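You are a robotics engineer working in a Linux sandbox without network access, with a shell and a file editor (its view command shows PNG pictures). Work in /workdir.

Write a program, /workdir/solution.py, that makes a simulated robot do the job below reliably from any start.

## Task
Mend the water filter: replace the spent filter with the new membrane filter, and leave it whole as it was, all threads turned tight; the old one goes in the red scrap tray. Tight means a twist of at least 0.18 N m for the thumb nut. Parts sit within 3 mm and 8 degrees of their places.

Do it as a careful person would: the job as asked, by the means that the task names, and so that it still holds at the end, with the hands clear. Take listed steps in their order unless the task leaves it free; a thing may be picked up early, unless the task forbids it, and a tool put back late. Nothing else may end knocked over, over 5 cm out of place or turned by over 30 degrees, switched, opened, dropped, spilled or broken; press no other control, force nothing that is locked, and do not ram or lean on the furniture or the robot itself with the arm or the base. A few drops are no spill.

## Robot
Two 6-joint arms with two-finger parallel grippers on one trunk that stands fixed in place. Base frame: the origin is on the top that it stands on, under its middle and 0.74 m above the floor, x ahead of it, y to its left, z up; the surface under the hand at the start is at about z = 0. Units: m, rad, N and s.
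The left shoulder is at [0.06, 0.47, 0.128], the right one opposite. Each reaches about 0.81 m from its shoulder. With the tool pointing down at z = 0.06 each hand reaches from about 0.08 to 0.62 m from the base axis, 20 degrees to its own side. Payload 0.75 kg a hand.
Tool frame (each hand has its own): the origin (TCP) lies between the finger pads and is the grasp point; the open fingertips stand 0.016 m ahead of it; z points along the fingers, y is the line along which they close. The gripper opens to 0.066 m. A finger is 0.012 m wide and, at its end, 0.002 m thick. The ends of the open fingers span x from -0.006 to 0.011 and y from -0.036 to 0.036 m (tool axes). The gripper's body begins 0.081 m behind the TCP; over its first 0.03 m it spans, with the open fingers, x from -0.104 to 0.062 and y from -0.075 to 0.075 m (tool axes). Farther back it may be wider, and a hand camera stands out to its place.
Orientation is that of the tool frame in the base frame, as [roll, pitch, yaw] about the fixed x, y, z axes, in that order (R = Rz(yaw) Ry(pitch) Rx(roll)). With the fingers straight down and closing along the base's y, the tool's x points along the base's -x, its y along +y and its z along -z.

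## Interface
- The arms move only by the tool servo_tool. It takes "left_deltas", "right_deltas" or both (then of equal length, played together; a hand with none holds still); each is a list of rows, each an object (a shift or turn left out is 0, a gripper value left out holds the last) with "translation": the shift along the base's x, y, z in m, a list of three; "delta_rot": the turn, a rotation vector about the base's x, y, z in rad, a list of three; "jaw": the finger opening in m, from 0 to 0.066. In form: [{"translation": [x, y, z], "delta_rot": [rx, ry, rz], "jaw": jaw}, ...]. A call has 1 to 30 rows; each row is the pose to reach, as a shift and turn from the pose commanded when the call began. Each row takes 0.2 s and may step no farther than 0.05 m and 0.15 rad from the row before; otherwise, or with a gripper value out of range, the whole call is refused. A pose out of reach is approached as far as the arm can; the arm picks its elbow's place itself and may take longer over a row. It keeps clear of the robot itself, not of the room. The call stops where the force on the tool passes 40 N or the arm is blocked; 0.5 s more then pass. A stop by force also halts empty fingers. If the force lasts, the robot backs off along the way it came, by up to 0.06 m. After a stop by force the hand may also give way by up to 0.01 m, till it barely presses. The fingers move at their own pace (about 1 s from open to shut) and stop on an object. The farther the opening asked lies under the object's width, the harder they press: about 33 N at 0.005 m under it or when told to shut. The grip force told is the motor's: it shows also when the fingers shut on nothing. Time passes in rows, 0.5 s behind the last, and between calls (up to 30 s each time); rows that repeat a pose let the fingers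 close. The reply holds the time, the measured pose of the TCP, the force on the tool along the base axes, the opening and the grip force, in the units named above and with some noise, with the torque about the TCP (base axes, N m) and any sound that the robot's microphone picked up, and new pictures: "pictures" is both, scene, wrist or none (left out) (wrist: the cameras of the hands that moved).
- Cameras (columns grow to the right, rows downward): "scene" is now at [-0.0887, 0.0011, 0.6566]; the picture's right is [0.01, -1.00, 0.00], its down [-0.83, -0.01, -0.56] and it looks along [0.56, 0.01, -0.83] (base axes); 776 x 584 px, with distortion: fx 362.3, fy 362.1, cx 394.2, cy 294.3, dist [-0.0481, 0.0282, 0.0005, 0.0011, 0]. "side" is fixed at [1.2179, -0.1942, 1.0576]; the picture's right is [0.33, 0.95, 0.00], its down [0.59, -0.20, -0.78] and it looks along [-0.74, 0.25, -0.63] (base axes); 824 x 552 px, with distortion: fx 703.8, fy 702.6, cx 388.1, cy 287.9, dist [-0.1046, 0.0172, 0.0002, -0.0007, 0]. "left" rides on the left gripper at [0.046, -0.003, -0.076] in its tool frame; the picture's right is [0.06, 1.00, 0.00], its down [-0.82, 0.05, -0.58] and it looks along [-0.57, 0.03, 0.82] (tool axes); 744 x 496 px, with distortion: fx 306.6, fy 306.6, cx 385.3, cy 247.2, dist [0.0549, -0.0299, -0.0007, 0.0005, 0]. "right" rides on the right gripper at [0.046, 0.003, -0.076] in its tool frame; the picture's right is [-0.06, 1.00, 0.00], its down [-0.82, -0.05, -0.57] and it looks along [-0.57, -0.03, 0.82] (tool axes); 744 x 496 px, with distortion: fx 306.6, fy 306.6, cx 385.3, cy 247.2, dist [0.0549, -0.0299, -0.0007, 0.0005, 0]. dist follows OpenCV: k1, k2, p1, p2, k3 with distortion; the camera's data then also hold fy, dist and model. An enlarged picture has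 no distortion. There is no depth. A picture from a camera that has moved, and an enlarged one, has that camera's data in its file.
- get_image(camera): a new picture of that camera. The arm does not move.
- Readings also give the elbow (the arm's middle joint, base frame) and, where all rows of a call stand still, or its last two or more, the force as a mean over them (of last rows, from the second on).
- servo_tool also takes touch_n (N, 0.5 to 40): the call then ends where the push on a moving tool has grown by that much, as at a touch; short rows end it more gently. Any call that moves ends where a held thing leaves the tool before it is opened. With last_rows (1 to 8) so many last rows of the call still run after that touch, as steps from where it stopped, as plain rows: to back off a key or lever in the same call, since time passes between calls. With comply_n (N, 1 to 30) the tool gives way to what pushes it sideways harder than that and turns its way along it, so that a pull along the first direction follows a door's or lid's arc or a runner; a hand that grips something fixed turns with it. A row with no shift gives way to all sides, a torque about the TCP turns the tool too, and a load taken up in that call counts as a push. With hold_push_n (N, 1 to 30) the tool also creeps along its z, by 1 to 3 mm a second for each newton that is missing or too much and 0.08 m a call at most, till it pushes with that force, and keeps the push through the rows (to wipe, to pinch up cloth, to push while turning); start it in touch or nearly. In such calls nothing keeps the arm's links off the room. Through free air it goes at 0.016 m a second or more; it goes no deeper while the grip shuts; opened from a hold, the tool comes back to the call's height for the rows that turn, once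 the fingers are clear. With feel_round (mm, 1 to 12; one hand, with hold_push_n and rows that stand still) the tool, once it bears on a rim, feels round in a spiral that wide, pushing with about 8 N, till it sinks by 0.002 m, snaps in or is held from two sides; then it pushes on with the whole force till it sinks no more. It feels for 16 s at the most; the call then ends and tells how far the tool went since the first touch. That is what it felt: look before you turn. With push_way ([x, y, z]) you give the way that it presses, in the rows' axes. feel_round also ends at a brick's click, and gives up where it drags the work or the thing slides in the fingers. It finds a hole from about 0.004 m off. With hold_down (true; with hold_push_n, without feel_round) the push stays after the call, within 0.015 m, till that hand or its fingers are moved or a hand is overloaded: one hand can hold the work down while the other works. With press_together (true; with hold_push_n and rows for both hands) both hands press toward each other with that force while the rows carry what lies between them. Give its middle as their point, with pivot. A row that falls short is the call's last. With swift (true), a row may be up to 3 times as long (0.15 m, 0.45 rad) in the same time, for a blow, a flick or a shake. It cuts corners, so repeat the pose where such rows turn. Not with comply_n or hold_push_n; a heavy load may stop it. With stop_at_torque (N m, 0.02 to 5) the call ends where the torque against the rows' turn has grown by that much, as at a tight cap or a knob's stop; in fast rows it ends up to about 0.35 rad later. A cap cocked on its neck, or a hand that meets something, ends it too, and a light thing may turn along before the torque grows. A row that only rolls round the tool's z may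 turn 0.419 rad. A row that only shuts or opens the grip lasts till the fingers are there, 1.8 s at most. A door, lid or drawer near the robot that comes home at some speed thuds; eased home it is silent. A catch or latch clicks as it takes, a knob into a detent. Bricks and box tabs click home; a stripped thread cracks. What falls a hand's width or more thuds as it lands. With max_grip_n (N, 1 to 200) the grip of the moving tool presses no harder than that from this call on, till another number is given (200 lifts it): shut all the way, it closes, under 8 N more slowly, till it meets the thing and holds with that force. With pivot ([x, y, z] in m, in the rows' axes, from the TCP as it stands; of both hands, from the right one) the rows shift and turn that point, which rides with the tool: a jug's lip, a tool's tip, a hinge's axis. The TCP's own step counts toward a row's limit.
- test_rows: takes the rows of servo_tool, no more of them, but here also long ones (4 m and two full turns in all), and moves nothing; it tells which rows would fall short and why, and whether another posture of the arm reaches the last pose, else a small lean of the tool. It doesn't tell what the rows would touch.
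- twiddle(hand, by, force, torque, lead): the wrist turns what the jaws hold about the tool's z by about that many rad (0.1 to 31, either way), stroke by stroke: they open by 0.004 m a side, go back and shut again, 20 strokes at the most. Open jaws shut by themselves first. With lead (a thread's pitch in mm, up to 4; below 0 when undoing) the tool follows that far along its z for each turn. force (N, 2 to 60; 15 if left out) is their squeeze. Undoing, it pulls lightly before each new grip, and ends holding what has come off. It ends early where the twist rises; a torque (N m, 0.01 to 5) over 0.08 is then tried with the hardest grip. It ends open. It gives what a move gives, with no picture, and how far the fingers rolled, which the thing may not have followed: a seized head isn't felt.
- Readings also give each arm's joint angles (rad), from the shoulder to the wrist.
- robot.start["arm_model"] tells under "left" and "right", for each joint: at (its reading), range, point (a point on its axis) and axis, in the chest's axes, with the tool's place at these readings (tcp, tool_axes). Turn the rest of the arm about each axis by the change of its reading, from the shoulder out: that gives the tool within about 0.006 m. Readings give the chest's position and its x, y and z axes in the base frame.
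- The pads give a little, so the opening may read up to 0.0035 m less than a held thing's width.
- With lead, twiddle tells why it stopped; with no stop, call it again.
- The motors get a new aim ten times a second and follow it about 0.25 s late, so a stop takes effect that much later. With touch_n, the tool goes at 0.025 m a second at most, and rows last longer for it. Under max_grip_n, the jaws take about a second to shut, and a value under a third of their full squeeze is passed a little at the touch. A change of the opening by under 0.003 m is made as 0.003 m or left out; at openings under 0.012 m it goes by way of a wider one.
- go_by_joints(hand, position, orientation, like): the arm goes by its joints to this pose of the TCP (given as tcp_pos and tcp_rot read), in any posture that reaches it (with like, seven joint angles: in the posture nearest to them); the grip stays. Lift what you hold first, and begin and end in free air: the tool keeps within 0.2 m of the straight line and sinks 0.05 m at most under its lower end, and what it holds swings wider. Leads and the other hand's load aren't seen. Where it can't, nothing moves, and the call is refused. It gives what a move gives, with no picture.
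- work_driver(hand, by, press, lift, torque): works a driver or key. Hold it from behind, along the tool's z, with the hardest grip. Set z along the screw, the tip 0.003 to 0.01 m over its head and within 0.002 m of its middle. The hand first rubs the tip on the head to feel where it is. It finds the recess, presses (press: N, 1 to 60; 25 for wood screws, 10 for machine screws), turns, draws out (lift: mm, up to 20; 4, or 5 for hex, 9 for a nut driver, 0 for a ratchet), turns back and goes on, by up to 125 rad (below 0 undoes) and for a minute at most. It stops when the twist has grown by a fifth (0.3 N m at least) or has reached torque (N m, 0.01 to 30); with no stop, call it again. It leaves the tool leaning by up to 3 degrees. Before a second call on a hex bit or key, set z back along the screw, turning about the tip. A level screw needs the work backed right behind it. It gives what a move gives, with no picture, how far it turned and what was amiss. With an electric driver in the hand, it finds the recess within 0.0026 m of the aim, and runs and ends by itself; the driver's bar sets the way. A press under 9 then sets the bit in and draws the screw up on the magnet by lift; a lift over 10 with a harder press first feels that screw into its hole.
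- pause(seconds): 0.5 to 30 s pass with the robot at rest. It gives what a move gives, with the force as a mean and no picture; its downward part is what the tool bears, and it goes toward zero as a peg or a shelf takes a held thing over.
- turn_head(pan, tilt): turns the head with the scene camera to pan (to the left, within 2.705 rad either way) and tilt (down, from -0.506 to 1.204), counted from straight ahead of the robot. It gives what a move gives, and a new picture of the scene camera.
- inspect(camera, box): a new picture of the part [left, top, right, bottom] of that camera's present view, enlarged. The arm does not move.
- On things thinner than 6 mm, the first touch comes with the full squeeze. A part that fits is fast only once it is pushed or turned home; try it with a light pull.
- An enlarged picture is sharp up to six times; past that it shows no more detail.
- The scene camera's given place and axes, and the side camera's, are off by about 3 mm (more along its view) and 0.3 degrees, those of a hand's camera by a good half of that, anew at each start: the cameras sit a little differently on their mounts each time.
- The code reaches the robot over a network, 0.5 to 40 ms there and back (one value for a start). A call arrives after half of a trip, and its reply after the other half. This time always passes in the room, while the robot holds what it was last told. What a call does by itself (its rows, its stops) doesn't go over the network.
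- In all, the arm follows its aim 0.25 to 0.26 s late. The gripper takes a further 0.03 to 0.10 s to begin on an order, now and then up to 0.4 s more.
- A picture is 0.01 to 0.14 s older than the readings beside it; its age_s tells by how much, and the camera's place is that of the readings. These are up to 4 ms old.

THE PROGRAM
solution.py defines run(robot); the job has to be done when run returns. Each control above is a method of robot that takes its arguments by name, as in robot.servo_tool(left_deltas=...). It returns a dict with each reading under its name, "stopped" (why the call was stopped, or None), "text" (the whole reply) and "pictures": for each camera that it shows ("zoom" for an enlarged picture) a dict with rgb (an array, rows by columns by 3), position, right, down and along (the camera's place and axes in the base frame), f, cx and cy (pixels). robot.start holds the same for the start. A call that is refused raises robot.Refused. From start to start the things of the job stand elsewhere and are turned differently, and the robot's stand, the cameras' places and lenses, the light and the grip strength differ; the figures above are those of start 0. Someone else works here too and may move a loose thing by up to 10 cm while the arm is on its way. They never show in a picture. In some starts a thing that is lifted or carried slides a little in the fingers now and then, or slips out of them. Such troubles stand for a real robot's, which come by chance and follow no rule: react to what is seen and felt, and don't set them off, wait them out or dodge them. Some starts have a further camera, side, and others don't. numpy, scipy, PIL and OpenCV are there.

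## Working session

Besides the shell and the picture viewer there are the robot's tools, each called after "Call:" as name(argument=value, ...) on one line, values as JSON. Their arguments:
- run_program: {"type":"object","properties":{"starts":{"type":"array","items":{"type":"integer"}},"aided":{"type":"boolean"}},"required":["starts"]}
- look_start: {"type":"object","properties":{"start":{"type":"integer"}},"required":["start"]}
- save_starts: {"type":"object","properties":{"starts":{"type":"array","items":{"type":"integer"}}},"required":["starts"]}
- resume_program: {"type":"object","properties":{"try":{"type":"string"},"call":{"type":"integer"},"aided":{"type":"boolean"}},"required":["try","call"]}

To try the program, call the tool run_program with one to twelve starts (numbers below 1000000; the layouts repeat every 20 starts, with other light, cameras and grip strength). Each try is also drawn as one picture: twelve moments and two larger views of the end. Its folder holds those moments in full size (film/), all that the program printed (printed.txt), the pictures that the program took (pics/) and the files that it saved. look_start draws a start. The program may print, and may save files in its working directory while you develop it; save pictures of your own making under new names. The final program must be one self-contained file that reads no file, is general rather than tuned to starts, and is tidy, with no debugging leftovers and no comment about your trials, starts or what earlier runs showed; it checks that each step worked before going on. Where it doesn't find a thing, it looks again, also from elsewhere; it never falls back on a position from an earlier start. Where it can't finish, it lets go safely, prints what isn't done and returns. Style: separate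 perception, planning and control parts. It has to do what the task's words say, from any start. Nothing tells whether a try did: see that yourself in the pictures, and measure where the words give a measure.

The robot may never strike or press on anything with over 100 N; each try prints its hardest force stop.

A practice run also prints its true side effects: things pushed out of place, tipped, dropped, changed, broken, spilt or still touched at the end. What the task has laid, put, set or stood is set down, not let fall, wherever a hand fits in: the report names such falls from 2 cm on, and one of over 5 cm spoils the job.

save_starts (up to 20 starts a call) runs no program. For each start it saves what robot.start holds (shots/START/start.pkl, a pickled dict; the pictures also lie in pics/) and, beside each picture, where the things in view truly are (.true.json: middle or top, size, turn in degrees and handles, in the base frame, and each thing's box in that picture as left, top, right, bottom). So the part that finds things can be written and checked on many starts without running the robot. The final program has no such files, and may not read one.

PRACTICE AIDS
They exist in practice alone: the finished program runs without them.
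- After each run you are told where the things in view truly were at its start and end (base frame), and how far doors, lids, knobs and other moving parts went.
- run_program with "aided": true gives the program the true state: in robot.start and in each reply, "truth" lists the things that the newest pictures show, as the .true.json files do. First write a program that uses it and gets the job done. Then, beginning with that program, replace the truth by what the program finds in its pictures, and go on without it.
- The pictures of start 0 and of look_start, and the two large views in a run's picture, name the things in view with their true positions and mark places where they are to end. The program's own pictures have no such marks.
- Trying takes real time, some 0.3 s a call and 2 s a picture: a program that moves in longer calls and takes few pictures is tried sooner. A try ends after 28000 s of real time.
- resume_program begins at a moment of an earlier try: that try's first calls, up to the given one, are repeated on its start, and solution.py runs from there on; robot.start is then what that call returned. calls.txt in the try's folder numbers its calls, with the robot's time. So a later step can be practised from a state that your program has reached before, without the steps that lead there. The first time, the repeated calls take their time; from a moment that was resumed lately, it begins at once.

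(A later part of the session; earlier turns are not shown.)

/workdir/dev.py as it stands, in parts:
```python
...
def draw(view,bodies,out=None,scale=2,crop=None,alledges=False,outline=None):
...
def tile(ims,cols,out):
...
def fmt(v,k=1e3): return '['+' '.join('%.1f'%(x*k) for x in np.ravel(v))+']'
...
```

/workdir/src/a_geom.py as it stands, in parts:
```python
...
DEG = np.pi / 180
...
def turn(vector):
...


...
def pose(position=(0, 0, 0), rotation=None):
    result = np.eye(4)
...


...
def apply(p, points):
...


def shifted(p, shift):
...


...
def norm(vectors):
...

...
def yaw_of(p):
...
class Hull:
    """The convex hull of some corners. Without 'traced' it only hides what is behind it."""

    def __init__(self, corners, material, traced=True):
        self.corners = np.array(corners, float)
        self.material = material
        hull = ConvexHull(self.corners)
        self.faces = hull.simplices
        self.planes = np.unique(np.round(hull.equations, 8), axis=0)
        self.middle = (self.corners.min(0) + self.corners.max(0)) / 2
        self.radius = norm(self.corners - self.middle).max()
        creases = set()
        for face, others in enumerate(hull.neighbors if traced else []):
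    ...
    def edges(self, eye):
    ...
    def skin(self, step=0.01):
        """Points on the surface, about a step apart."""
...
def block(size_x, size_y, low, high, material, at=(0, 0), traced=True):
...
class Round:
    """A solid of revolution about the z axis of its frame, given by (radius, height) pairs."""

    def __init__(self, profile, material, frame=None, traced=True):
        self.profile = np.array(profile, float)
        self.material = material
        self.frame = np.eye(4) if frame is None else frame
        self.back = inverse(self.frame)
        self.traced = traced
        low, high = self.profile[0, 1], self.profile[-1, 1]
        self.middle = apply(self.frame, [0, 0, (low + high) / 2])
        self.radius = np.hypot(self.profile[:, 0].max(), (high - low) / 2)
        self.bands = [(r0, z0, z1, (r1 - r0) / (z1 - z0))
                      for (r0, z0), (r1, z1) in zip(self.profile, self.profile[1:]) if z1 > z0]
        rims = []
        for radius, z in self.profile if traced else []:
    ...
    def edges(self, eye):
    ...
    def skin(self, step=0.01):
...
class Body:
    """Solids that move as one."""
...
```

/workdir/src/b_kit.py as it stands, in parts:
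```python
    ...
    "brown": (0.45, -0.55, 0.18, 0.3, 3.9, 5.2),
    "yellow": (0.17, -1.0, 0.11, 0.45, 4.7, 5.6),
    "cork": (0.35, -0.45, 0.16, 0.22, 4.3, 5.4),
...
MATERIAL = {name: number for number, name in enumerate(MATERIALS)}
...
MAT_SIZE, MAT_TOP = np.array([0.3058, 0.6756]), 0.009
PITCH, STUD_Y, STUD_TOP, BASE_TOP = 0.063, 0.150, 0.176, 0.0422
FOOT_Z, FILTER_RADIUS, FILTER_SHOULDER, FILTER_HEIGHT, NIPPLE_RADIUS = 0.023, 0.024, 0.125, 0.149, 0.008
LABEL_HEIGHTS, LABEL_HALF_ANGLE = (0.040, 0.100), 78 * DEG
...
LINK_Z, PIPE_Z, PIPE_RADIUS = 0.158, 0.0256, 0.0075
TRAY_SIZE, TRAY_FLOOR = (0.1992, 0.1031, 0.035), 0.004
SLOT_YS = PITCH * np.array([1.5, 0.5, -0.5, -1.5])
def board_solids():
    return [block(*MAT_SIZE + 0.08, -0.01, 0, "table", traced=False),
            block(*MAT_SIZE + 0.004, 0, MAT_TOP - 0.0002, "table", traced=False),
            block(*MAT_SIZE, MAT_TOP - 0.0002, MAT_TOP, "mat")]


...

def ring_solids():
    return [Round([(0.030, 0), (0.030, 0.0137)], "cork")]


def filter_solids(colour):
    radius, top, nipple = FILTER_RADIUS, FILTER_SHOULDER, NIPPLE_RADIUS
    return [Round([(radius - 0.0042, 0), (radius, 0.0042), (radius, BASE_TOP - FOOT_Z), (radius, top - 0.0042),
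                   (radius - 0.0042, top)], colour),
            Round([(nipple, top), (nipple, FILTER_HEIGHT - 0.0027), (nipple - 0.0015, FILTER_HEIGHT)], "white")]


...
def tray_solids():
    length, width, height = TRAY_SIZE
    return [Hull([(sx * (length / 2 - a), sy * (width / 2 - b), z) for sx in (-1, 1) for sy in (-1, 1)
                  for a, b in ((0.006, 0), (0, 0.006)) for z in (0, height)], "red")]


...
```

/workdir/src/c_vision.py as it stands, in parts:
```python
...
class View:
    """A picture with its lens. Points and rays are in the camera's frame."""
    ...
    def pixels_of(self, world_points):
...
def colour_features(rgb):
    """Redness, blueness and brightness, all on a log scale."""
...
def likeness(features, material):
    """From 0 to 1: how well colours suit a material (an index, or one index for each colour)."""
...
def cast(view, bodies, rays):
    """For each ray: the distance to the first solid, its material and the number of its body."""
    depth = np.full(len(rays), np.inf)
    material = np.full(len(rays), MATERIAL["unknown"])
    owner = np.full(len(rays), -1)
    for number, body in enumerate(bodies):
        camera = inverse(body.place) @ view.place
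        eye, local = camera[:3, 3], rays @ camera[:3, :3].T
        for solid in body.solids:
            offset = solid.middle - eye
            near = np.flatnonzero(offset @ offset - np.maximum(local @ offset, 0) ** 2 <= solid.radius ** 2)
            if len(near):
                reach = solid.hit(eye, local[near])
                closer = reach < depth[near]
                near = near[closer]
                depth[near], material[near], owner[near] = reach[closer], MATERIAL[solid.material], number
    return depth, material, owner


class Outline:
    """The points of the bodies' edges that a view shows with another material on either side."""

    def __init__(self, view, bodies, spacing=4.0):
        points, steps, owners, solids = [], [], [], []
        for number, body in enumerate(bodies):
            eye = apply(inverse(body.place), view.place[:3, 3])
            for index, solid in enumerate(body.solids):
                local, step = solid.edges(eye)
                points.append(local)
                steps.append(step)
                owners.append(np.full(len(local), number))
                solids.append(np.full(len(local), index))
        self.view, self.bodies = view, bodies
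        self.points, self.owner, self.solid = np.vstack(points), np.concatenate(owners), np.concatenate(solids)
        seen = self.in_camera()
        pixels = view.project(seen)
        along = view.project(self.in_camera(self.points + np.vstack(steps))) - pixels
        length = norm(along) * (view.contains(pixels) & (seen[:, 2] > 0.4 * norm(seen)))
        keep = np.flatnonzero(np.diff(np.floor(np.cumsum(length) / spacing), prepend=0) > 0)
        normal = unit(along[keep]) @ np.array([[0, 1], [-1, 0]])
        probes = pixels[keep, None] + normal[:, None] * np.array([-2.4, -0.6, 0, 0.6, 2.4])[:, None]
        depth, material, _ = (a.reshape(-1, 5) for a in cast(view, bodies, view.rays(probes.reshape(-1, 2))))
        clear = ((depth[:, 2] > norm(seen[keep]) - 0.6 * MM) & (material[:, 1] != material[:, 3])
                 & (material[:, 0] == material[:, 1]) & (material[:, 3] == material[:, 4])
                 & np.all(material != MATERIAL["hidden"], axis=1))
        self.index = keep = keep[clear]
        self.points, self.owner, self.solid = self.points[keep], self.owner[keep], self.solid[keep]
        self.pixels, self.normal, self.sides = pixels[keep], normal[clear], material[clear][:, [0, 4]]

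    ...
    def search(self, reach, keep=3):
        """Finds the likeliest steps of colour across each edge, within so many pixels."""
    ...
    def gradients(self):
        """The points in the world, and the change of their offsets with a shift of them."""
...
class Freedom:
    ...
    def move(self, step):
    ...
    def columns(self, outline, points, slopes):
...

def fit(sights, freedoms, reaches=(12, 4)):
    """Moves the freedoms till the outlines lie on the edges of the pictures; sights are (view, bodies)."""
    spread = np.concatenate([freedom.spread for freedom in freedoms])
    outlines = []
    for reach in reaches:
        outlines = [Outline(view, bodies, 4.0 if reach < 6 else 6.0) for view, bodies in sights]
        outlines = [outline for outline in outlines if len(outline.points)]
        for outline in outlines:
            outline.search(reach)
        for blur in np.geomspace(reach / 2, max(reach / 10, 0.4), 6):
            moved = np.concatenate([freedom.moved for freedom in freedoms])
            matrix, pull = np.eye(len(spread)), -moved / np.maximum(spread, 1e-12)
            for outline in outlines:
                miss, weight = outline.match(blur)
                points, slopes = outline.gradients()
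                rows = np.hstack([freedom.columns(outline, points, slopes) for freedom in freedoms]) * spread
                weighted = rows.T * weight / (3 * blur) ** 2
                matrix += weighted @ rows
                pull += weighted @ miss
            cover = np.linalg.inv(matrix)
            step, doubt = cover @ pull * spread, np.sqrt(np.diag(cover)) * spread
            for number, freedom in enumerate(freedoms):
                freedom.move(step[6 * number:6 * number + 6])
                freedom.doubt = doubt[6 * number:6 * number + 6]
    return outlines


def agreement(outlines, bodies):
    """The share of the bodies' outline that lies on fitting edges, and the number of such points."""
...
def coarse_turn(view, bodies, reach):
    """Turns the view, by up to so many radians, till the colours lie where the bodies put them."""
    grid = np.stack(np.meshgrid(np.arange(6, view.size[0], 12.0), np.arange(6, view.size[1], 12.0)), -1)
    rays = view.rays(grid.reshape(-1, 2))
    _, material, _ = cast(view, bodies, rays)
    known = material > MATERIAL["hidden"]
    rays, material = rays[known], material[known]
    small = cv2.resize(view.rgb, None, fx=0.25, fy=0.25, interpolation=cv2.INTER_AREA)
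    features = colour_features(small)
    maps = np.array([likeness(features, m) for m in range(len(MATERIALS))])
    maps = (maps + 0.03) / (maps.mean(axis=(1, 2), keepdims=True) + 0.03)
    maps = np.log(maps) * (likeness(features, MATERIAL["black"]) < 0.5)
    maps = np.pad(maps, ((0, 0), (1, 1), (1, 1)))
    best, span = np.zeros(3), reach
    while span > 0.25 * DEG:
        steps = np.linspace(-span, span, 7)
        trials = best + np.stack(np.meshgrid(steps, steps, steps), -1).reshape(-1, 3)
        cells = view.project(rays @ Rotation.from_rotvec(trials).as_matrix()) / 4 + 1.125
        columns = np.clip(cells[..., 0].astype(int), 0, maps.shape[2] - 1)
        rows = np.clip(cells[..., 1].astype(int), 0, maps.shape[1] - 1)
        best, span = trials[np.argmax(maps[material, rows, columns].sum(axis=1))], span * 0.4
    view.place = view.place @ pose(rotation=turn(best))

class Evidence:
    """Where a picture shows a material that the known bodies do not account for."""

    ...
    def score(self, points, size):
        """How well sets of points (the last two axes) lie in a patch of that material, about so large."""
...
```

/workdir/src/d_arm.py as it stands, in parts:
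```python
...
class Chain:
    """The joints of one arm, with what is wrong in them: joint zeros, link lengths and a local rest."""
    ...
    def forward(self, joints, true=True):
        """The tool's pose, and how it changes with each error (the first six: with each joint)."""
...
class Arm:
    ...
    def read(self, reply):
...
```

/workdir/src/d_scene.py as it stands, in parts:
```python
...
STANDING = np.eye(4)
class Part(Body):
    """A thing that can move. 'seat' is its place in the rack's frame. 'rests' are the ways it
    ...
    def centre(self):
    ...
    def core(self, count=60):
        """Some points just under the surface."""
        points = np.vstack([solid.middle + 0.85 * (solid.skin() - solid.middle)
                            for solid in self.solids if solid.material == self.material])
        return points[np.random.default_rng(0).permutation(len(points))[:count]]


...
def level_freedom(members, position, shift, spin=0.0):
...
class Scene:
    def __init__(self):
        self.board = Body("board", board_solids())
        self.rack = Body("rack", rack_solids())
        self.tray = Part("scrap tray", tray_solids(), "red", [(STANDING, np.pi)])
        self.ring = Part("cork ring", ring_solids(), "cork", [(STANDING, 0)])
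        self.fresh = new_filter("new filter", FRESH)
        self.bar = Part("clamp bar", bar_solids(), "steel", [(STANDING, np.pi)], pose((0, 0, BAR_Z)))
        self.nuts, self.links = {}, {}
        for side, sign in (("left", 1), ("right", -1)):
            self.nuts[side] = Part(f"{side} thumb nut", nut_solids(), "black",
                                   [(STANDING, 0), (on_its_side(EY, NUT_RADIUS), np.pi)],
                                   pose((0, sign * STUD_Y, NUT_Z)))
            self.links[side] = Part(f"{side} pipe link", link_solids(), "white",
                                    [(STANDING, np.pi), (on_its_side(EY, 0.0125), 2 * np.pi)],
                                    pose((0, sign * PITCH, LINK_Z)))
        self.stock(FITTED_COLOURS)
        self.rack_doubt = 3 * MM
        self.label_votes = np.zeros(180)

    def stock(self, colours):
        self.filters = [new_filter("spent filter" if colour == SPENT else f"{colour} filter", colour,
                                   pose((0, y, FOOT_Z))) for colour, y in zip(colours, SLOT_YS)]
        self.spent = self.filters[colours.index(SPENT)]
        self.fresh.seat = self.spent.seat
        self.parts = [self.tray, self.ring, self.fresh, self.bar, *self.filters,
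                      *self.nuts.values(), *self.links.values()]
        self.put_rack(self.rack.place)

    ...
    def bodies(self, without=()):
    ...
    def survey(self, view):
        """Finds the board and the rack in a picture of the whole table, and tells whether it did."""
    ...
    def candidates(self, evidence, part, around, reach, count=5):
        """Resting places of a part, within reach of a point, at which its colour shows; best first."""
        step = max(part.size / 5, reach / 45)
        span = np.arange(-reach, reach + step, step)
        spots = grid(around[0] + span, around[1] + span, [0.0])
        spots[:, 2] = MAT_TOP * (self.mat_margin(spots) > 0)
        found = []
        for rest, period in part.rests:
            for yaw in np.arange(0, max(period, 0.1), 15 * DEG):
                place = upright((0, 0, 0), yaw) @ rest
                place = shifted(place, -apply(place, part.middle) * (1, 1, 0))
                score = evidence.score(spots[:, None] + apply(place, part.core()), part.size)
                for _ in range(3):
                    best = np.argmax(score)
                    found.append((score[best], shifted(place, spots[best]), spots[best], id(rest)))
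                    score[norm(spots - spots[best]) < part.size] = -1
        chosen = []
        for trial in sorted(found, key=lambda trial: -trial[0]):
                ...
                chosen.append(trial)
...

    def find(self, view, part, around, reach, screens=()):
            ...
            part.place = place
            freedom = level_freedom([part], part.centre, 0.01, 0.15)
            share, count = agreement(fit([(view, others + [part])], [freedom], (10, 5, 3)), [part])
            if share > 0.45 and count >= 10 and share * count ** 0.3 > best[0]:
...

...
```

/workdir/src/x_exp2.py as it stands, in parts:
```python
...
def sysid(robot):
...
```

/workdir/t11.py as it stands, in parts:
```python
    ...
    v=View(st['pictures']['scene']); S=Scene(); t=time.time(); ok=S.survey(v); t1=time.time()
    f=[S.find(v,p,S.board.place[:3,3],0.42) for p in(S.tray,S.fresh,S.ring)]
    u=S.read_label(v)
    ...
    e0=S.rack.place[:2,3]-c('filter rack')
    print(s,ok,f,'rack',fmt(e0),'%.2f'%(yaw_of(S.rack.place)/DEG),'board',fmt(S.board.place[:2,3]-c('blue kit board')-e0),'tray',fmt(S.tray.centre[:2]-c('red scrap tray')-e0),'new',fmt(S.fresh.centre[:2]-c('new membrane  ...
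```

View /workdir/v/a.png

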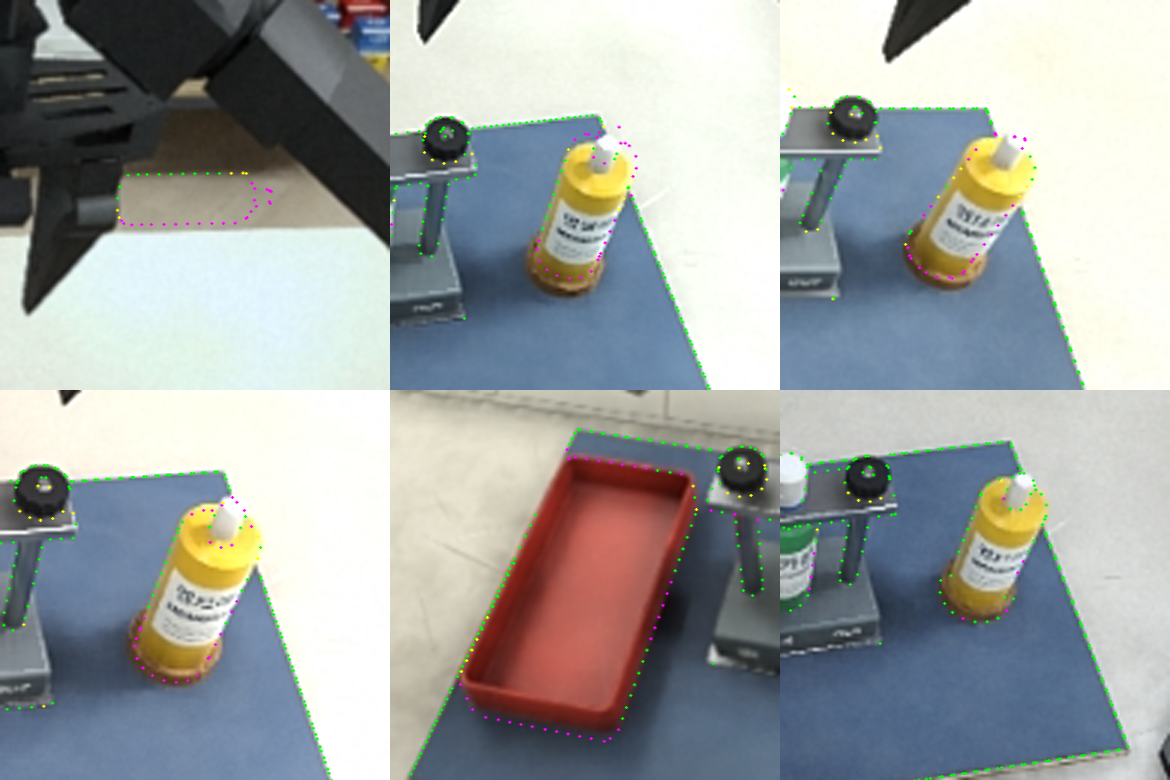

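```bash
cd /workdir; export OMP_NUM_THREADS=1; python3 - <<'E'
import re
p='src/a_geom.py'; s=open(p).read()
s=s.replace('''    """The convex hull of some corners. Without 'traced' it only hides what is behind it."""
''','''    """The convex hull of some corners. Without 'traced' it only hides what is behind it."""

    label = None
''')
s=s.replace('''    """A solid of revolution about the z axis of its frame, given by (radius, height) pairs."""

    def __init__(self, profile, material, frame=None, traced=True):
        self.profile = np.array(profile, float)
        self.material = material
''','''    """A solid of revolution about the z axis of its frame, given by (radius, height) pairs.
    Between the two heights of 'label' it may have any colour."""

    def __init__(self, profile, material, frame=None, traced=True, label=None):
        self.profile = np.array(profile, float)
        self.material, self.label = material, label
''')
open(p,'w').write(s)
p='src/b_kit.py'; s=open(p).read()
s=s.replace("(radius - 0.0042, top)], colour),","(radius - 0.0042, top)], colour, label=LABEL_HEIGHTS),")
open(p,'w').write(s)
p='src/c_vision.py'; s=open(p).read()
s=s.replace('''                depth[near], material[near], owner[near] = reach[closer], MATERIAL[solid.material], number
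''','''                depth[near], material[near], owner[near] = reach[closer], MATERIAL[solid.material], number
                if solid.label:
                    height = eye[2] + depth[near] * local[near, 2]
                    material[near[(height > solid.label[0]) & (height < solid.label[1])]] = MATERIAL["unknown"]
''')
open(p,'w').write(s)
p='src/d_scene.py'; s=open(p).read()
s=s.replace('''        """Some points just under the surface."""
        points = np.vstack([solid.middle + 0.85 * (solid.skin() - solid.middle)
                            for solid in self.solids if solid.material == self.material])
''','''        """Some points just under the surface, where that has the part's own colour."""
        points = np.vstack([solid.middle + 0.9 * (solid.skin() - solid.middle)
                            for solid in self.solids if solid.material == self.material])
        low, high = self.solids[0].label or (np.inf, np.inf)
        points = points[(points[:, 2] < low) | (points[:, 2] > high)]
''')
s=s.replace("[freedom], (10, 5, 3))","[freedom], (16, 10, 5, 3))")
open(p,'w').write(s)
E
cat > t13.py <<'E'
from dev import *
import itertools
def tray(tl,tw,L,W,H):
    return [Hull([(sx * (L / 2 - a-t*tl), sy * (W / 2 - b-t*tw), z) for sx in (-1, 1) for sy in (-1, 1)
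                  for a, b in ((0.006, 0), (0, 0.006)) for z,t in ((0,1), (H,0))], "red")]
V=[]
for s in (0,3,5,9,12,17):
    st=pickle.load(open(f'shots/{s}/start.pkl','rb'))
    v=View(st['pictures']['scene']); S=Scene(); S.survey(v); V.append((v,S))
for t,L,W in itertools.product((0,.002,.004,.006),(.1992,),(.1031,.105)):
    r=[]
    for v,S in V:
        b=Body('t',tray(t,t,L,W,.035),shifted(S.rack.place,(-.01,.268,MAT_TOP)))
        r.append(agreement(fit([(v,S.bodies()+[b])],[level_freedom([b],b.place[:3,3],.005,.05)],(6,3)),[b])[0])
    print(t,L,W,np.array(r),np.mean(r))
E
python3 t13.py; (python3 t11.py 0 10 > v/o1.txt & python3 t11.py 10 20 > v/o2.txt; wait); cat v/o1.txt v/o2.txt | cut -c1-190
```

```text
0 0.1992 0.1031 [0.79 0.84 0.62 0.78 0.83 0.75] 0.7698884014056874
0 0.1992 0.105 [0.5  0.72 0.45 0.66 0.66 0.7 ] 0.6138508704789145
0.002 0.1992 0.1031 [0.88 0.94 0.56 0.79 0.88 0.56] 0.7688649037529635
0.002 0.1992 0.105 [0.8  0.87 0.65 0.82 0.85 0.71] 0.7823247605856302
0.004 0.1992 0.1031 [0.6  0.73 0.39 0.62 0.67 0.55] 0.5943686721764729
0.004 0.1992 0.105 [0.87 0.97 0.54 0.8  0.85 0.63] 0.7763078661104977
0.006 0.1992 0.1031 [0.55 0.59 0.35 0.4  0.57 0.58] 0.5073003892873296
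0.006 0.1992 0.105 [0.57 0.68 0.36 0.49 0.61 0.37] 0.5127198824567246
0 True [True, True, True] rack [2.1 1.5] -0.14 board [0.3 0.4] tray [-0.5 0.3] new [-1.4 0.8] tilt 0 ring [-9.4 -260.0] label -4 +-4 ['wh', 'bl', 'br', 'gr'] 0.2 3.4
1 True [True, True, True] rack [0.0 1.6] -0.15 board [0.4 0.4] tray [-0.6 0.1] new [-0.8 0.5] tilt 0 ring [-9.5 -260.6] label -8 +-40 ['wh', 'bl', 'br', 'gr'] 0.2 3.2
2 True [True, True, False] rack [5.1 0.3] 0.20 board [0.6 -0.3] tray [-1.2 -0.6] new [36.4 -21.4] tilt 90 ring [-325.1 4.7] label 100 +-104 ['wh', 'bl', 'br', 'gr'] 0.2 3.0
3 True [True, True, True] rack [0.9 -0.1] 0.07 board [0.3 0.1] tray [0.7 -0.1] new [-0.6 0.1] tilt 0 ring [-9.1 -260.7] label -42 +-34 ['wh', 'bl', 'br', 'gr'] 0.2 3.0
4 True [False, True, True] rack [1.8 -4.9] -0.14 board [0.3 -0.2] tray [-311.8 -208.1] new [-6.5 4.5] tilt 0 ring [-9.2 -261.4] label -4 +-4 ['wh', 'bl', 'br', 'gr'] 0.2 3.0
5 True [True, True, True] rack [-4.0 -1.0] 0.07 board [-0.3 0.3] tray [0.0 0.5] new [-7.1 4.4] tilt 0 ring [407.7 61.5] label -4 +-6 ['wh', 'bl', 'br', 'gr'] 0.2 3.3
6 True [True, True, True] rack [4.8 1.0] 0.31 board [0.3 0.1] tray [0.2 -0.1] new [-2.6 2.4] tilt 0 ring [-8.1 -260.5] label -6 +-4 ['wh', 'bl', 'br', 'gr'] 0.2 3.3
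7 True [True, True, True] rack [1.9 0.8] 0.26 board [0.2 -0.1] tray [0.2 -0.5] new [0.3 0.4] tilt 0 ring [-8.0 -261.0] label -6 +-4 ['wh', 'bl', 'br', 'gr'] 0.2 3.5
8 True [False, True, True] rack [5.2 -0.5] 0.02 board [0.5 -0.2] tray [-315.2 -262.5] new [0.1 0.0] tilt 0 ring [-9.3 -260.5] label -1 +-2 ['wh', 'bl', 'br', 'gr'] 0.2 3.4
9 True [True, True, True] rack [-1.8 2.6] 0.05 board [-0.4 -0.1] tray [0.4 0.2] new [-0.5 0.1] tilt 0 ring [-9.6 -260.5] label -4 +-4 ['wh', 'bl', 'br', 'gr'] 0.2 3.7
10 True [True, True, True] rack [3.5 -0.7] -0.20 board [0.0 0.7] tray [1.3 0.4] new [-1.8 1.1] tilt 0 ring [-10.1 -259.8] label -2 +-2 ['wh', 'bl', 'br', 'gr'] 0.2 3.3
11 True [True, True, True] rack [-0.5 -1.1] -0.29 board [0.2 0.2] tray [2.3 0.2] new [-1.1 -0.2] tilt 0 ring [-10.4 -260.2] label -3 +-2 ['wh', 'bl', 'br', 'gr'] 0.2 3.3
12 True [True, True, True] rack [4.7 3.4] -0.07 board [0.6 0.2] tray [1.6 0.1] new [-0.8 0.5] tilt 0 ring [-9.2 -260.2] label -6 +-4 ['wh', 'bl', 'br', 'gr'] 0.2 3.1
13 True [True, True, True] rack [-2.7 -1.1] -0.17 board [-0.0 0.1] tray [2.2 0.5] new [-1.6 0.2] tilt 0 ring [-10.3 -260.7] label -4 +-4 ['wh', 'bl', 'br', 'gr'] 0.2 3.1
14 True [True, True, True] rack [-2.2 -3.0] -0.23 board [0.3 0.2] tray [2.9 0.2] new [-1.1 -0.0] tilt 0 ring [-10.0 -260.7] label -8 +-40 ['wh', 'bl', 'br', 'gr'] 0.2 3.0
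15 True [True, True, True] rack [-2.6 4.5] 0.14 board [0.2 -0.0] tray [0.3 -0.3] new [0.8 -0.2] tilt 0 ring [-8.4 -260.4] label -6 +-4 ['wh', 'bl', 'br', 'gr'] 0.2 3.3
16 True [True, True, True] rack [3.5 -0.4] 0.09 board [-0.1 -0.2] tray [14.3 -0.5] new [-0.4 -0.2] tilt 0 ring [-8.7 -260.7] label -2 +-2 ['wh', 'bl', 'br', 'gr'] 0.2 3.1
17 True [True, True, True] rack [-0.8 1.4] -0.15 board [-0.2 0.3] tray [13.9 1.0] new [-0.6 -0.3] tilt 0 ring [-10.1 -260.2] label -10 +-72 ['wh', 'bl', 'br', 'gr'] 0.2 3.4
18 True [True, True, True] rack [-2.0 -4.7] -0.26 board [-0.0 0.2] tray [2.8 1.0] new [-1.9 0.3] tilt 0 ring [-10.8 -260.5] label -4 +-4 ['wh', 'bl', 'br', 'gr'] 0.2 3.4
19 True [True, True, True] rack [-0.2 -3.9] -0.25 board [-0.2 -0.1] tray [2.5 0.2] new [-0.6 -0.2] tilt 0 ring [-10.7 -260.2] label -1 +-2 ['wh', 'bl', 'br', 'gr'] 0.2 3.5
```

```bash
cd /workdir; export OMP_NUM_THREADS=1; cat > t12.py <<'E'
from dev import *
ims=[]
for s,name in ((2,'fresh'),(5,'fresh'),(4,'tray'),(17,'tray')):
    st=pickle.load(open(f'shots/{s}/start.pkl','rb'))
    v=View(st['pictures']['scene']); S=Scene(); S.survey(v)
    part=getattr(S,name)
    others=S.bodies([part])
    res=[]
    E=Evidence(v,others,part.material)
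    for place in S.candidates(E,part,S.board.place[:3,3],0.42):
        part.place=place; c0=part.centre
        sh,c=agreement(fit([(v,others+[part])],[level_freedom([part],part.centre,0.01,0.15)],(16,10,5,3)),[part])
        print(s,name,fmt(c0),'%.0f'%(yaw_of(place)/DEG),fmt(part.centre),'%.0f'%(part.tilt/DEG),'%.2f'%sh,c); res.append((sh,part.place,place))
    b=[r for r in res if r[1][2,2]>.9][0]
    part.place=b[2]
    c=v.pixels_of(part.centre).astype(int); crop=(c[0]-60,c[1]-60,c[0]+60,c[1]+60)
    ims.append(draw(v,others+[part],scale=3,crop=crop))
    part.place=b[1]
    ims.append(draw(v,others+[part],scale=3,crop=crop))
    w=likeness(colour_features(v.rgb),MATERIAL[part.material])[crop[1]:crop[3],crop[0]:crop[2]]
    ims.append(cv2.resize(np.dstack([w*255]*3).astype(np.uint8),None,fx=3,fy=3,interpolation=0))
tile(ims,3,'v/a.png')
E
python3 t12.py
```

```text
2 fresh [346.9 -281.0 33.0] -30 [351.9 -286.0 33.0] 90 0.52 22
2 fresh [308.5 -261.8 83.5] 0 [308.6 -260.2 83.5] 0 0.61 25
2 fresh [375.7 -357.8 24.0] -90 [377.0 -359.2 24.0] 90 0.06 2
2 fresh [423.7 -348.2 24.0] -45 [423.8 -346.4 24.0] 90 0.10 3
2 fresh [404.5 -242.6 33.0] 60 [405.0 -242.8 33.0] 90 0.00 0
5 fresh [317.7 -272.1 33.0] 150 [320.6 -275.8 33.0] 90 0.42 21
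5 fresh [384.9 -358.5 24.0] -75 [385.0 -359.6 24.0] 90 0.08 3
5 fresh [298.5 -262.5 83.5] 0 [298.9 -261.6 83.5] 0 0.48 24
5 fresh [394.5 -252.9 33.0] 60 [393.8 -253.1 33.0] 90 0.00 0
5 fresh [327.3 -348.9 24.0] -135 [328.3 -349.7 24.0] 90 0.02 1
4 tray [325.2 200.3 26.5] 15 [319.6 195.6 26.5] 0 0.18 11
17 tray [322.1 257.2 26.5] 0 [323.1 265.4 26.5] 0 0.49 34
17 tray [383.9 174.7 26.5] 75 [383.6 175.0 26.5] 0 0.00 0
```

View /workdir/v/a.png

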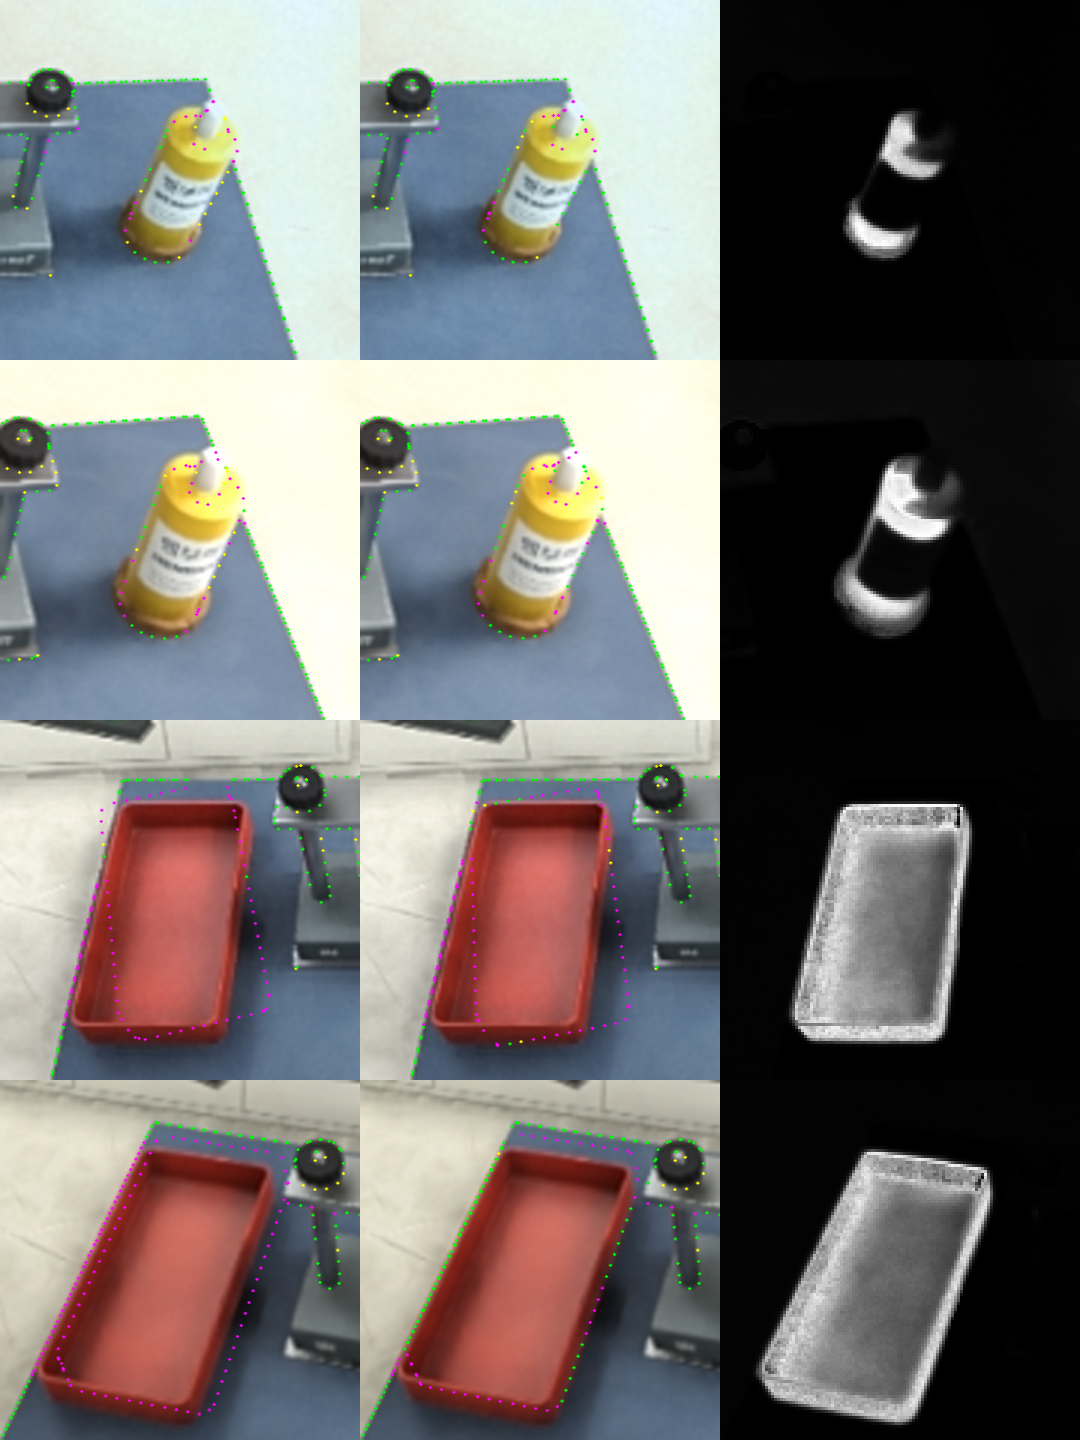

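```bash
cd /workdir; export OMP_NUM_THREADS=1; python3 - <<'E'
p='src/b_kit.py'; s=open(p).read()
s=s.replace('"yellow": (0.17, -1.0, 0.11, 0.45, 4.7, 5.6)','"yellow": (0.13, -0.95, 0.12, 0.42, 4.7, 5.6)')
s=s.replace('''            block(*MAT_SIZE, MAT_TOP - 0.0002, MAT_TOP, "mat")]''','''            block(*MAT_SIZE, MAT_TOP - 0.0002, MAT_TOP, "mat"),
            Round([(RING_RADIUS, MAT_TOP), (RING_RADIUS, RING_TOP)], "cork", pose((0, RING_Y, 0)))]''')
s=s.replace('''def ring_solids():
    return [Round([(0.030, 0), (0.030, 0.0137)], "cork")]


''','')
s=s.replace("PITCH, STUD_Y,","RING_Y, RING_RADIUS, RING_TOP = -0.2602, 0.030, 0.0227\nPITCH, STUD_Y,")
s=s.replace("TRAY_SIZE, TRAY_FLOOR = (0.1992, 0.1031, 0.035), 0.004","TRAY_SIZE, TRAY_FLOOR = (0.1996, 0.104, 0.035), 0.004")
s=s.replace('''    return [Hull([(sx * (length / 2 - a), sy * (width / 2 - b), z) for sx in (-1, 1) for sy in (-1, 1)
                  for a, b in ((0.006, 0), (0, 0.006)) for z in (0, height)], "red")]''','''    return [Hull([(sx * (length / 2 - a - taper), sy * (width / 2 - b - taper), z) for sx in (-1, 1) for sy in (-1, 1)
                  for a, b in ((0.006, 0), (0, 0.006)) for z, taper in ((0, 0.002), (height, 0))], "red")]''')
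open(p,'w').write(s)
p='src/d_scene.py'; s=open(p).read()
s=s.replace('''        self.ring = Part("cork ring", ring_solids(), "cork", [(STANDING, 0)])\n''','')
s=s.replace("[self.tray, self.ring, self.fresh,","[self.tray, self.fresh,")
s=s.replace("level_freedom([part], part.centre, 0.01, 0.15)","level_freedom([part], part.centre, 0.04, 0.6)")
s=s.replace("step = max(part.size / 5, reach / 45)","step = max(min(part.size / 5, 0.012), reach / 45)")
open(p,'w').write(s)
p='t11.py'; s=open(p).read()
s=s.replace("(S.tray,S.fresh,S.ring)","(S.tray,S.fresh)").replace("'ring',fmt(S.ring.centre[:2]-S.rack.place[:2,3]),","")
open(p,'w').write(s)
E
(python3 t11.py 0 10 > v/o1.txt & python3 t11.py 10 20 > v/o2.txt; wait); cat v/o1.txt v/o2.txt | cut -c1-170
python3 - <<'E'
exec(open('/workdir/dev.py').read())
st=pickle.load(open('/workdir/shots/2/start.pkl','rb'))
out=pickle.load(open('/workdir/runs/006_start2/sysid.pkl','rb'))
for h,(ia,iq) in (('left',(2,3)),('right',(4,5))):
    ch=Chain(st['arm_model'][h],pose(st['chest position']))
    D=np.array([o[ia]-o[iq] for o in out if o[0]=='step']); print(h,fmt(D.mean(0)),fmt(ch.forward(out[0][iq])[1][2,:6]),out[0][iq])
print(ch.points,ch.axes)
E
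```

```text
0 True [True, True] rack [2.1 1.4] -0.14 board [0.3 0.4] tray [0.2 -0.3] new [-0.4 0.3] tilt 0 label -4 +-4 ['wh', 'bl', 'br', 'gr'] 0.2 3.6
1 True [True, True] rack [0.0 1.5] -0.15 board [0.3 0.3] tray [-0.1 -0.4] new [-0.2 0.0] tilt 0 label -8 +-40 ['wh', 'bl', 'br', 'gr'] 0.2 3.7
2 True [True, False] rack [5.1 0.2] 0.23 board [0.6 -0.4] tray [-1.1 -1.3] new [-315.1 264.8] tilt 0 label 0 +-28 ['wh', 'bl', 'br', 'gr'] 0.2 3.7
3 True [True, True] rack [0.9 -0.1] 0.03 board [0.3 0.1] tray [0.2 -0.8] new [0.2 -0.1] tilt 0 label -42 +-36 ['wh', 'bl', 'br', 'gr'] 0.2 3.4
4 True [True, False] rack [1.6 -4.9] -0.14 board [0.5 -0.3] tray [1.5 -1.5] new [-311.6 319.9] tilt 0 label 0 +-28 ['wh', 'bl', 'br', 'gr'] 0.2 3.4
5 True [True, True] rack [-4.1 -1.1] 0.08 board [-0.3 0.2] tray [-0.4 -0.1] new [0.1 -0.2] tilt 0 label -6 +-4 ['wh', 'bl', 'br', 'gr'] 0.2 3.4
6 True [True, True] rack [4.8 1.1] 0.29 board [0.4 0.1] tray [-0.9 -0.8] new [22.5 -13.1] tilt 90 label 29 +-14 ['wh', 'bl', 'br', 'gr'] 0.2 3.4
7 True [True, True] rack [1.9 0.7] 0.29 board [0.3 -0.2] tray [-0.5 -1.1] new [1.0 0.0] tilt 0 label -6 +-4 ['wh', 'bl', 'br', 'gr'] 0.2 3.3
8 True [True, True] rack [5.2 -0.5] 0.03 board [0.6 -0.2] tray [0.1 -0.5] new [0.0 0.0] tilt 0 label -1 +-2 ['wh', 'bl', 'br', 'gr'] 0.2 3.4
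9 True [True, False] rack [-1.8 2.5] 0.05 board [-0.4 -0.1] tray [-0.0 -0.5] new [-308.2 262.5] tilt 0 label 0 +-34 ['wh', 'bl', 'br', 'gr'] 0.2 3.4
10 True [True, True] rack [3.5 -0.6] -0.22 board [-0.0 0.7] tray [0.9 -0.2] new [19.9 -12.9] tilt 90 label 26 +-16 ['wh', 'bl', 'br', 'gr'] 0.2 3.4
11 True [True, True] rack [-0.6 -1.0] -0.30 board [0.2 0.2] tray [1.0 -0.4] new [-1.0 -0.2] tilt 0 label -3 +-2 ['wh', 'bl', 'br', 'gr'] 0.2 3.7
12 True [True, True] rack [4.7 3.4] -0.09 board [0.6 0.2] tray [0.4 -0.5] new [-0.5 0.3] tilt 0 label -4 +-4 ['wh', 'bl', 'br', 'gr'] 0.2 3.4
13 True [True, True] rack [-2.7 -1.1] -0.18 board [-0.0 0.1] tray [0.9 -0.0] new [-1.1 -0.0] tilt 0 label -4 +-2 ['wh', 'bl', 'br', 'gr'] 0.2 3.3
14 True [True, True] rack [-2.2 -3.0] -0.23 board [0.2 0.1] tray [-0.2 -0.4] new [-0.7 -0.1] tilt 0 label -8 +-40 ['wh', 'bl', 'br', 'gr'] 0.2 3.5
15 True [True, True] rack [-2.6 4.5] 0.19 board [0.2 0.1] tray [-0.3 -0.7] new [0.7 0.1] tilt 0 label -6 +-4 ['wh', 'bl', 'br', 'gr'] 0.2 3.5
16 True [True, True] rack [3.4 -0.5] 0.13 board [-0.0 -0.1] tray [-1.3 -1.0] new [0.2 -0.2] tilt 0 label -2 +-2 ['wh', 'bl', 'br', 'gr'] 0.2 2.9
17 True [True, True] rack [-0.9 1.4] -0.18 board [-0.2 0.4] tray [0.4 -0.6] new [-0.5 -0.5] tilt 0 label -10 +-72 ['wh', 'bl', 'br', 'gr'] 0.2 3.2
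18 True [True, True] rack [-2.1 -4.7] -0.29 board [-0.1 0.1] tray [1.5 0.4] new [-1.4 -0.0] tilt 0 label -4 +-4 ['wh', 'bl', 'br', 'gr'] 0.2 3.1
19 True [True, True] rack [-0.2 -3.8] -0.21 board [-0.2 -0.1] tray [0.8 -0.5] new [-0.8 -0.2] tilt 0 label -0 +-0 ['wh', 'bl', 'br', 'gr'] 0.2 3.4
left [0.2 -22.7 -5.5 0.2 0.4 0.9] [-0.0 -401.9 -289.0 0.1 8.0 0.0] [0.86 0.18 1.25 0.   1.75 0.86]
right [-0.8 -20.1 -7.0 1.0 1.4 -1.0] [0.0 -401.4 -289.0 -0.3 7.9 -0.0] [ 0.86  0.18  1.25 -0.    1.75 -0.71]
[[ 0.06 -0.47  0.08]
 [ 0.06 -0.47  0.13]
 [ 0.15 -0.32  0.38]
 [ 0.23 -0.16  0.47]
 [ 0.28 -0.09  0.52]
 [ 0.28 -0.09  0.41]] [[ 0.    0.    1.  ]
 [-0.87  0.49  0.  ]
 [-0.87  0.49  0.  ]
 [ 0.44  0.77  0.45]
 [-0.87  0.49 -0.  ]
 [-0.01 -0.01 -1.  ]]
```

```bash
cd /workdir; export OMP_NUM_THREADS=1; python3 - <<'E'
p='src/c_vision.py'; s=open(p).read()
s=s.replace('''    """The points of the bodies' edges that a view shows with another material on either side."""

    def __init__(self, view, bodies, spacing=4.0):''','''    """The points of the bodies' edges (or of 'only' some) that a view shows between two materials."""

    def __init__(self, view, bodies, spacing=4.0, only=None):''')
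s=s.replace('''            for index, solid in enumerate(body.solids):
                local, step''','''            for index, solid in enumerate(body.solids if only is None or body in only else []):
                local, step''')
s=s.replace('''def fit(sights, freedoms, reaches=(12, 4)):
    """Moves the freedoms till the outlines lie on the edges of the pictures; sights are (view, bodies)."""''','''def sweep(view, bodies, freedom, reach, only=None):
    """Tries many steps within a freedom's spread at once, and makes the one that meets most edges."""
    outline = Outline(view, bodies, 4.0, only)
    if len(outline.points):
        outline.search(reach, keep=4)
        steps = np.random.default_rng(0).normal(size=(1500, 6)) * freedom.spread * np.linspace(0, 1.3, 1500)[:, None]
        offsets = steps @ freedom.columns(outline, *outline.gradients()).T
        met = outline.score / (1 + ((outline.found - offsets[..., None]) / (1 + reach / 12)) ** 2)
        freedom.move(steps[np.argmax(met.max(axis=2).sum(axis=1))])


def fit(sights, freedoms, reaches=(12, 4), only=None):
    """Moves the freedoms till the outlines lie on the edges of the pictures; sights are (view, bodies)."""''')
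s=s.replace("Outline(view, bodies, 4.0 if reach < 6 else 6.0) for","Outline(view, bodies, 4.0 if reach < 6 else 6.0, only) for")
s=s.replace("    view.place = view.place @ pose(rotation=turn(best))\n\nclass","    view.place = view.place @ pose(rotation=turn(best))\n\n\nclass")
open(p,'w').write(s)
p='src/d_scene.py'; s=open(p).read()
s=s.replace('''            freedom = level_freedom([part], part.centre, 0.04, 0.6)
            share, count = agreement(fit([(view, others + [part])], [freedom], (16, 10, 5, 3)), [part])
''','''            scale = view.focal[0] / norm(part.centre - view.place[:3, 3])
            for doubt in (0.012, 0.006):
                freedom = level_freedom([part], part.centre, doubt, 12 * doubt)
                sweep(view, others + [part], freedom, min(2.5 * doubt * scale, 50), [part])
            share, count = agreement(fit([(view, others + [part])], [freedom], (6, 3), [part]), [part])
''')
open(p,'w').write(s)
E
(python3 t11.py 0 10 > v/o1.txt & python3 t11.py 10 20 > v/o2.txt; wait); cat v/o1.txt v/o2.txt | cut -c1-170
```

```text
0 True [True, True] rack [2.1 1.4] -0.14 board [0.3 0.4] tray [-0.2 -0.3] new [-0.8 0.5] tilt 0 label -5 +-4 ['wh', 'bl', 'br', 'gr'] 0.2 2.6
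1 True [True, True] rack [0.0 1.5] -0.15 board [0.3 0.3] tray [-0.7 -0.4] new [-0.4 0.1] tilt 0 label -7 +-42 ['wh', 'bl', 'br', 'gr'] 0.2 2.7
2 True [True, False] rack [5.1 0.2] 0.23 board [0.6 -0.4] tray [-1.8 -1.3] new [-315.1 264.8] tilt 0 label 0 +-28 ['wh', 'bl', 'br', 'gr'] 0.2 2.6
3 True [True, True] rack [0.9 -0.1] 0.03 board [0.3 0.1] tray [-0.4 -0.8] new [-0.1 -0.0] tilt 0 label -42 +-36 ['wh', 'bl', 'br', 'gr'] 0.2 2.6
4 True [True, True] rack [1.6 -4.9] -0.14 board [0.5 -0.3] tray [1.2 -1.5] new [18.7 -12.8] tilt 90 label 30 +-10 ['wh', 'bl', 'br', 'gr'] 0.2 2.5
5 True [True, True] rack [-4.1 -1.1] 0.08 board [-0.3 0.2] tray [-0.2 -0.2] new [-0.0 -0.2] tilt 0 label -6 +-4 ['wh', 'bl', 'br', 'gr'] 0.2 2.5
6 True [True, True] rack [4.8 1.1] 0.29 board [0.4 0.1] tray [-1.2 -0.8] new [22.8 -13.0] tilt 90 label 28 +-16 ['wh', 'bl', 'br', 'gr'] 0.2 2.5
7 True [True, True] rack [1.9 0.7] 0.29 board [0.3 -0.2] tray [-0.8 -1.1] new [0.9 0.2] tilt 0 label -6 +-4 ['wh', 'bl', 'br', 'gr'] 0.2 2.6
8 True [True, True] rack [5.2 -0.5] 0.03 board [0.6 -0.2] tray [-0.0 -0.5] new [0.2 -0.0] tilt 0 label -1 +-2 ['wh', 'bl', 'br', 'gr'] 0.2 2.7
9 True [True, True] rack [-1.8 2.5] 0.05 board [-0.4 -0.1] tray [-0.0 -0.4] new [17.3 -12.4] tilt 90 label 33 +-12 ['wh', 'bl', 'br', 'gr'] 0.2 2.8
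10 True [True, True] rack [3.5 -0.6] -0.22 board [-0.0 0.7] tray [0.7 -0.3] new [18.9 -12.6] tilt 90 label 30 +-14 ['wh', 'bl', 'br', 'gr'] 0.2 2.5
11 True [True, True] rack [-0.6 -1.0] -0.30 board [0.2 0.2] tray [1.1 -0.5] new [-0.9 -0.4] tilt 0 label -3 +-2 ['wh', 'bl', 'br', 'gr'] 0.2 2.7
12 True [True, True] rack [4.7 3.4] -0.09 board [0.6 0.2] tray [0.5 -0.6] new [-0.6 0.3] tilt 0 label -5 +-4 ['wh', 'bl', 'br', 'gr'] 0.2 2.6
13 True [True, True] rack [-2.7 -1.1] -0.18 board [-0.0 0.1] tray [1.1 -0.1] new [-1.1 0.0] tilt 0 label -4 +-2 ['wh', 'bl', 'br', 'gr'] 0.2 2.6
14 True [True, True] rack [-2.2 -3.0] -0.23 board [0.2 0.1] tray [0.1 -0.4] new [-0.9 0.0] tilt 0 label -7 +-42 ['wh', 'bl', 'br', 'gr'] 0.2 2.5
15 True [True, True] rack [-2.6 4.5] 0.19 board [0.2 0.1] tray [-0.4 -0.7] new [0.7 0.0] tilt 0 label -6 +-4 ['wh', 'bl', 'br', 'gr'] 0.2 2.6
16 True [True, True] rack [3.4 -0.5] 0.13 board [-0.0 -0.1] tray [-1.3 -0.9] new [0.2 -0.3] tilt 0 label -0 +-2 ['wh', 'bl', 'br', 'gr'] 0.2 2.5
17 True [True, True] rack [-0.9 1.4] -0.18 board [-0.2 0.4] tray [-0.7 0.3] new [-0.7 -0.3] tilt 0 label -12 +-72 ['wh', 'bl', 'br', 'gr'] 0.2 2.7
18 True [True, True] rack [-2.1 -4.7] -0.29 board [-0.1 0.1] tray [1.4 0.4] new [-1.7 0.2] tilt 0 label -5 +-4 ['wh', 'bl', 'br', 'gr'] 0.2 2.6
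19 True [True, True] rack [-0.2 -3.8] -0.21 board [-0.2 -0.1] tray [0.7 -0.5] new [-0.9 -0.0] tilt 0 label -1 +-2 ['wh', 'bl', 'br', 'gr'] 0.2 2.7
```

```bash
cd /workdir; export OMP_NUM_THREADS=1; cat > t12.py <<'E'
from dev import *
for s,name in ((2,'fresh'),(4,'fresh'),(9,'fresh')):
    st=pickle.load(open(f'shots/{s}/start.pkl','rb'))
    v=View(st['pictures']['scene']); S=Scene(); S.survey(v)
    part=getattr(S,name)
    others=S.bodies([part])
    E=Evidence(v,others,part.material)
    true=shifted(S.board.place,(0,RING_Y,MAT_TOP)); print(fmt(true[:3,3]),[round(float(E.score(apply(shifted(true,np.array([.8,-.6,0])*k*1e-3),part.core()),part.size)),2) for k in range(-30,31,6)])
    for place in S.candidates(E,part,S.board.place[:3,3],0.42):
        part.place=place; c0=part.centre
        print(s,name,fmt(c0),'%.0f'%(part.tilt/DEG),'%.2f'%E.score(apply(place,part.core()),part.size))
E
python3 t12.py
```

```text
[315.7 -265.4 9.0] [-0.05, -0.01, 0.07, 0.13, 0.21, 0.22, 0.16, 0.08, 0.03, 0.04, 0.04]
2 fresh [327.7 -271.6 33.0] 90 0.32
2 fresh [375.7 -358.0 24.0] 90 0.32
2 fresh [423.7 -348.4 24.0] 90 0.24
2 fresh [404.5 -242.8 33.0] 90 0.22
2 fresh [385.3 -310.0 83.5] 0 0.20
[312.1 -320.4 9.0] [0.01, 0.01, 0.06, 0.1, 0.19, 0.23, 0.14, 0.11, 0.05, 0.06, 0.09]
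4 fresh [372.1 -422.6 24.0] 90 0.37
4 fresh [324.1 -326.6 33.0] 90 0.34
4 fresh [400.9 -307.4 33.0] 90 0.32
4 fresh [420.1 -413.0 24.0] 90 0.26
4 fresh [372.1 -374.6 83.5] 0 0.23
[307.8 -262.8 9.0] [-0.05, -0.03, 0.01, 0.07, 0.18, 0.26, 0.27, 0.12, 0.1, 0.06, 0.03]
9 fresh [319.8 -278.6 33.0] 90 0.40
9 fresh [387.0 -365.0 24.0] 90 0.36
9 fresh [329.4 -355.4 24.0] 90 0.23
9 fresh [425.4 -336.2 33.0] 90 0.20
9 fresh [367.8 -307.4 83.5] 0 0.20
```

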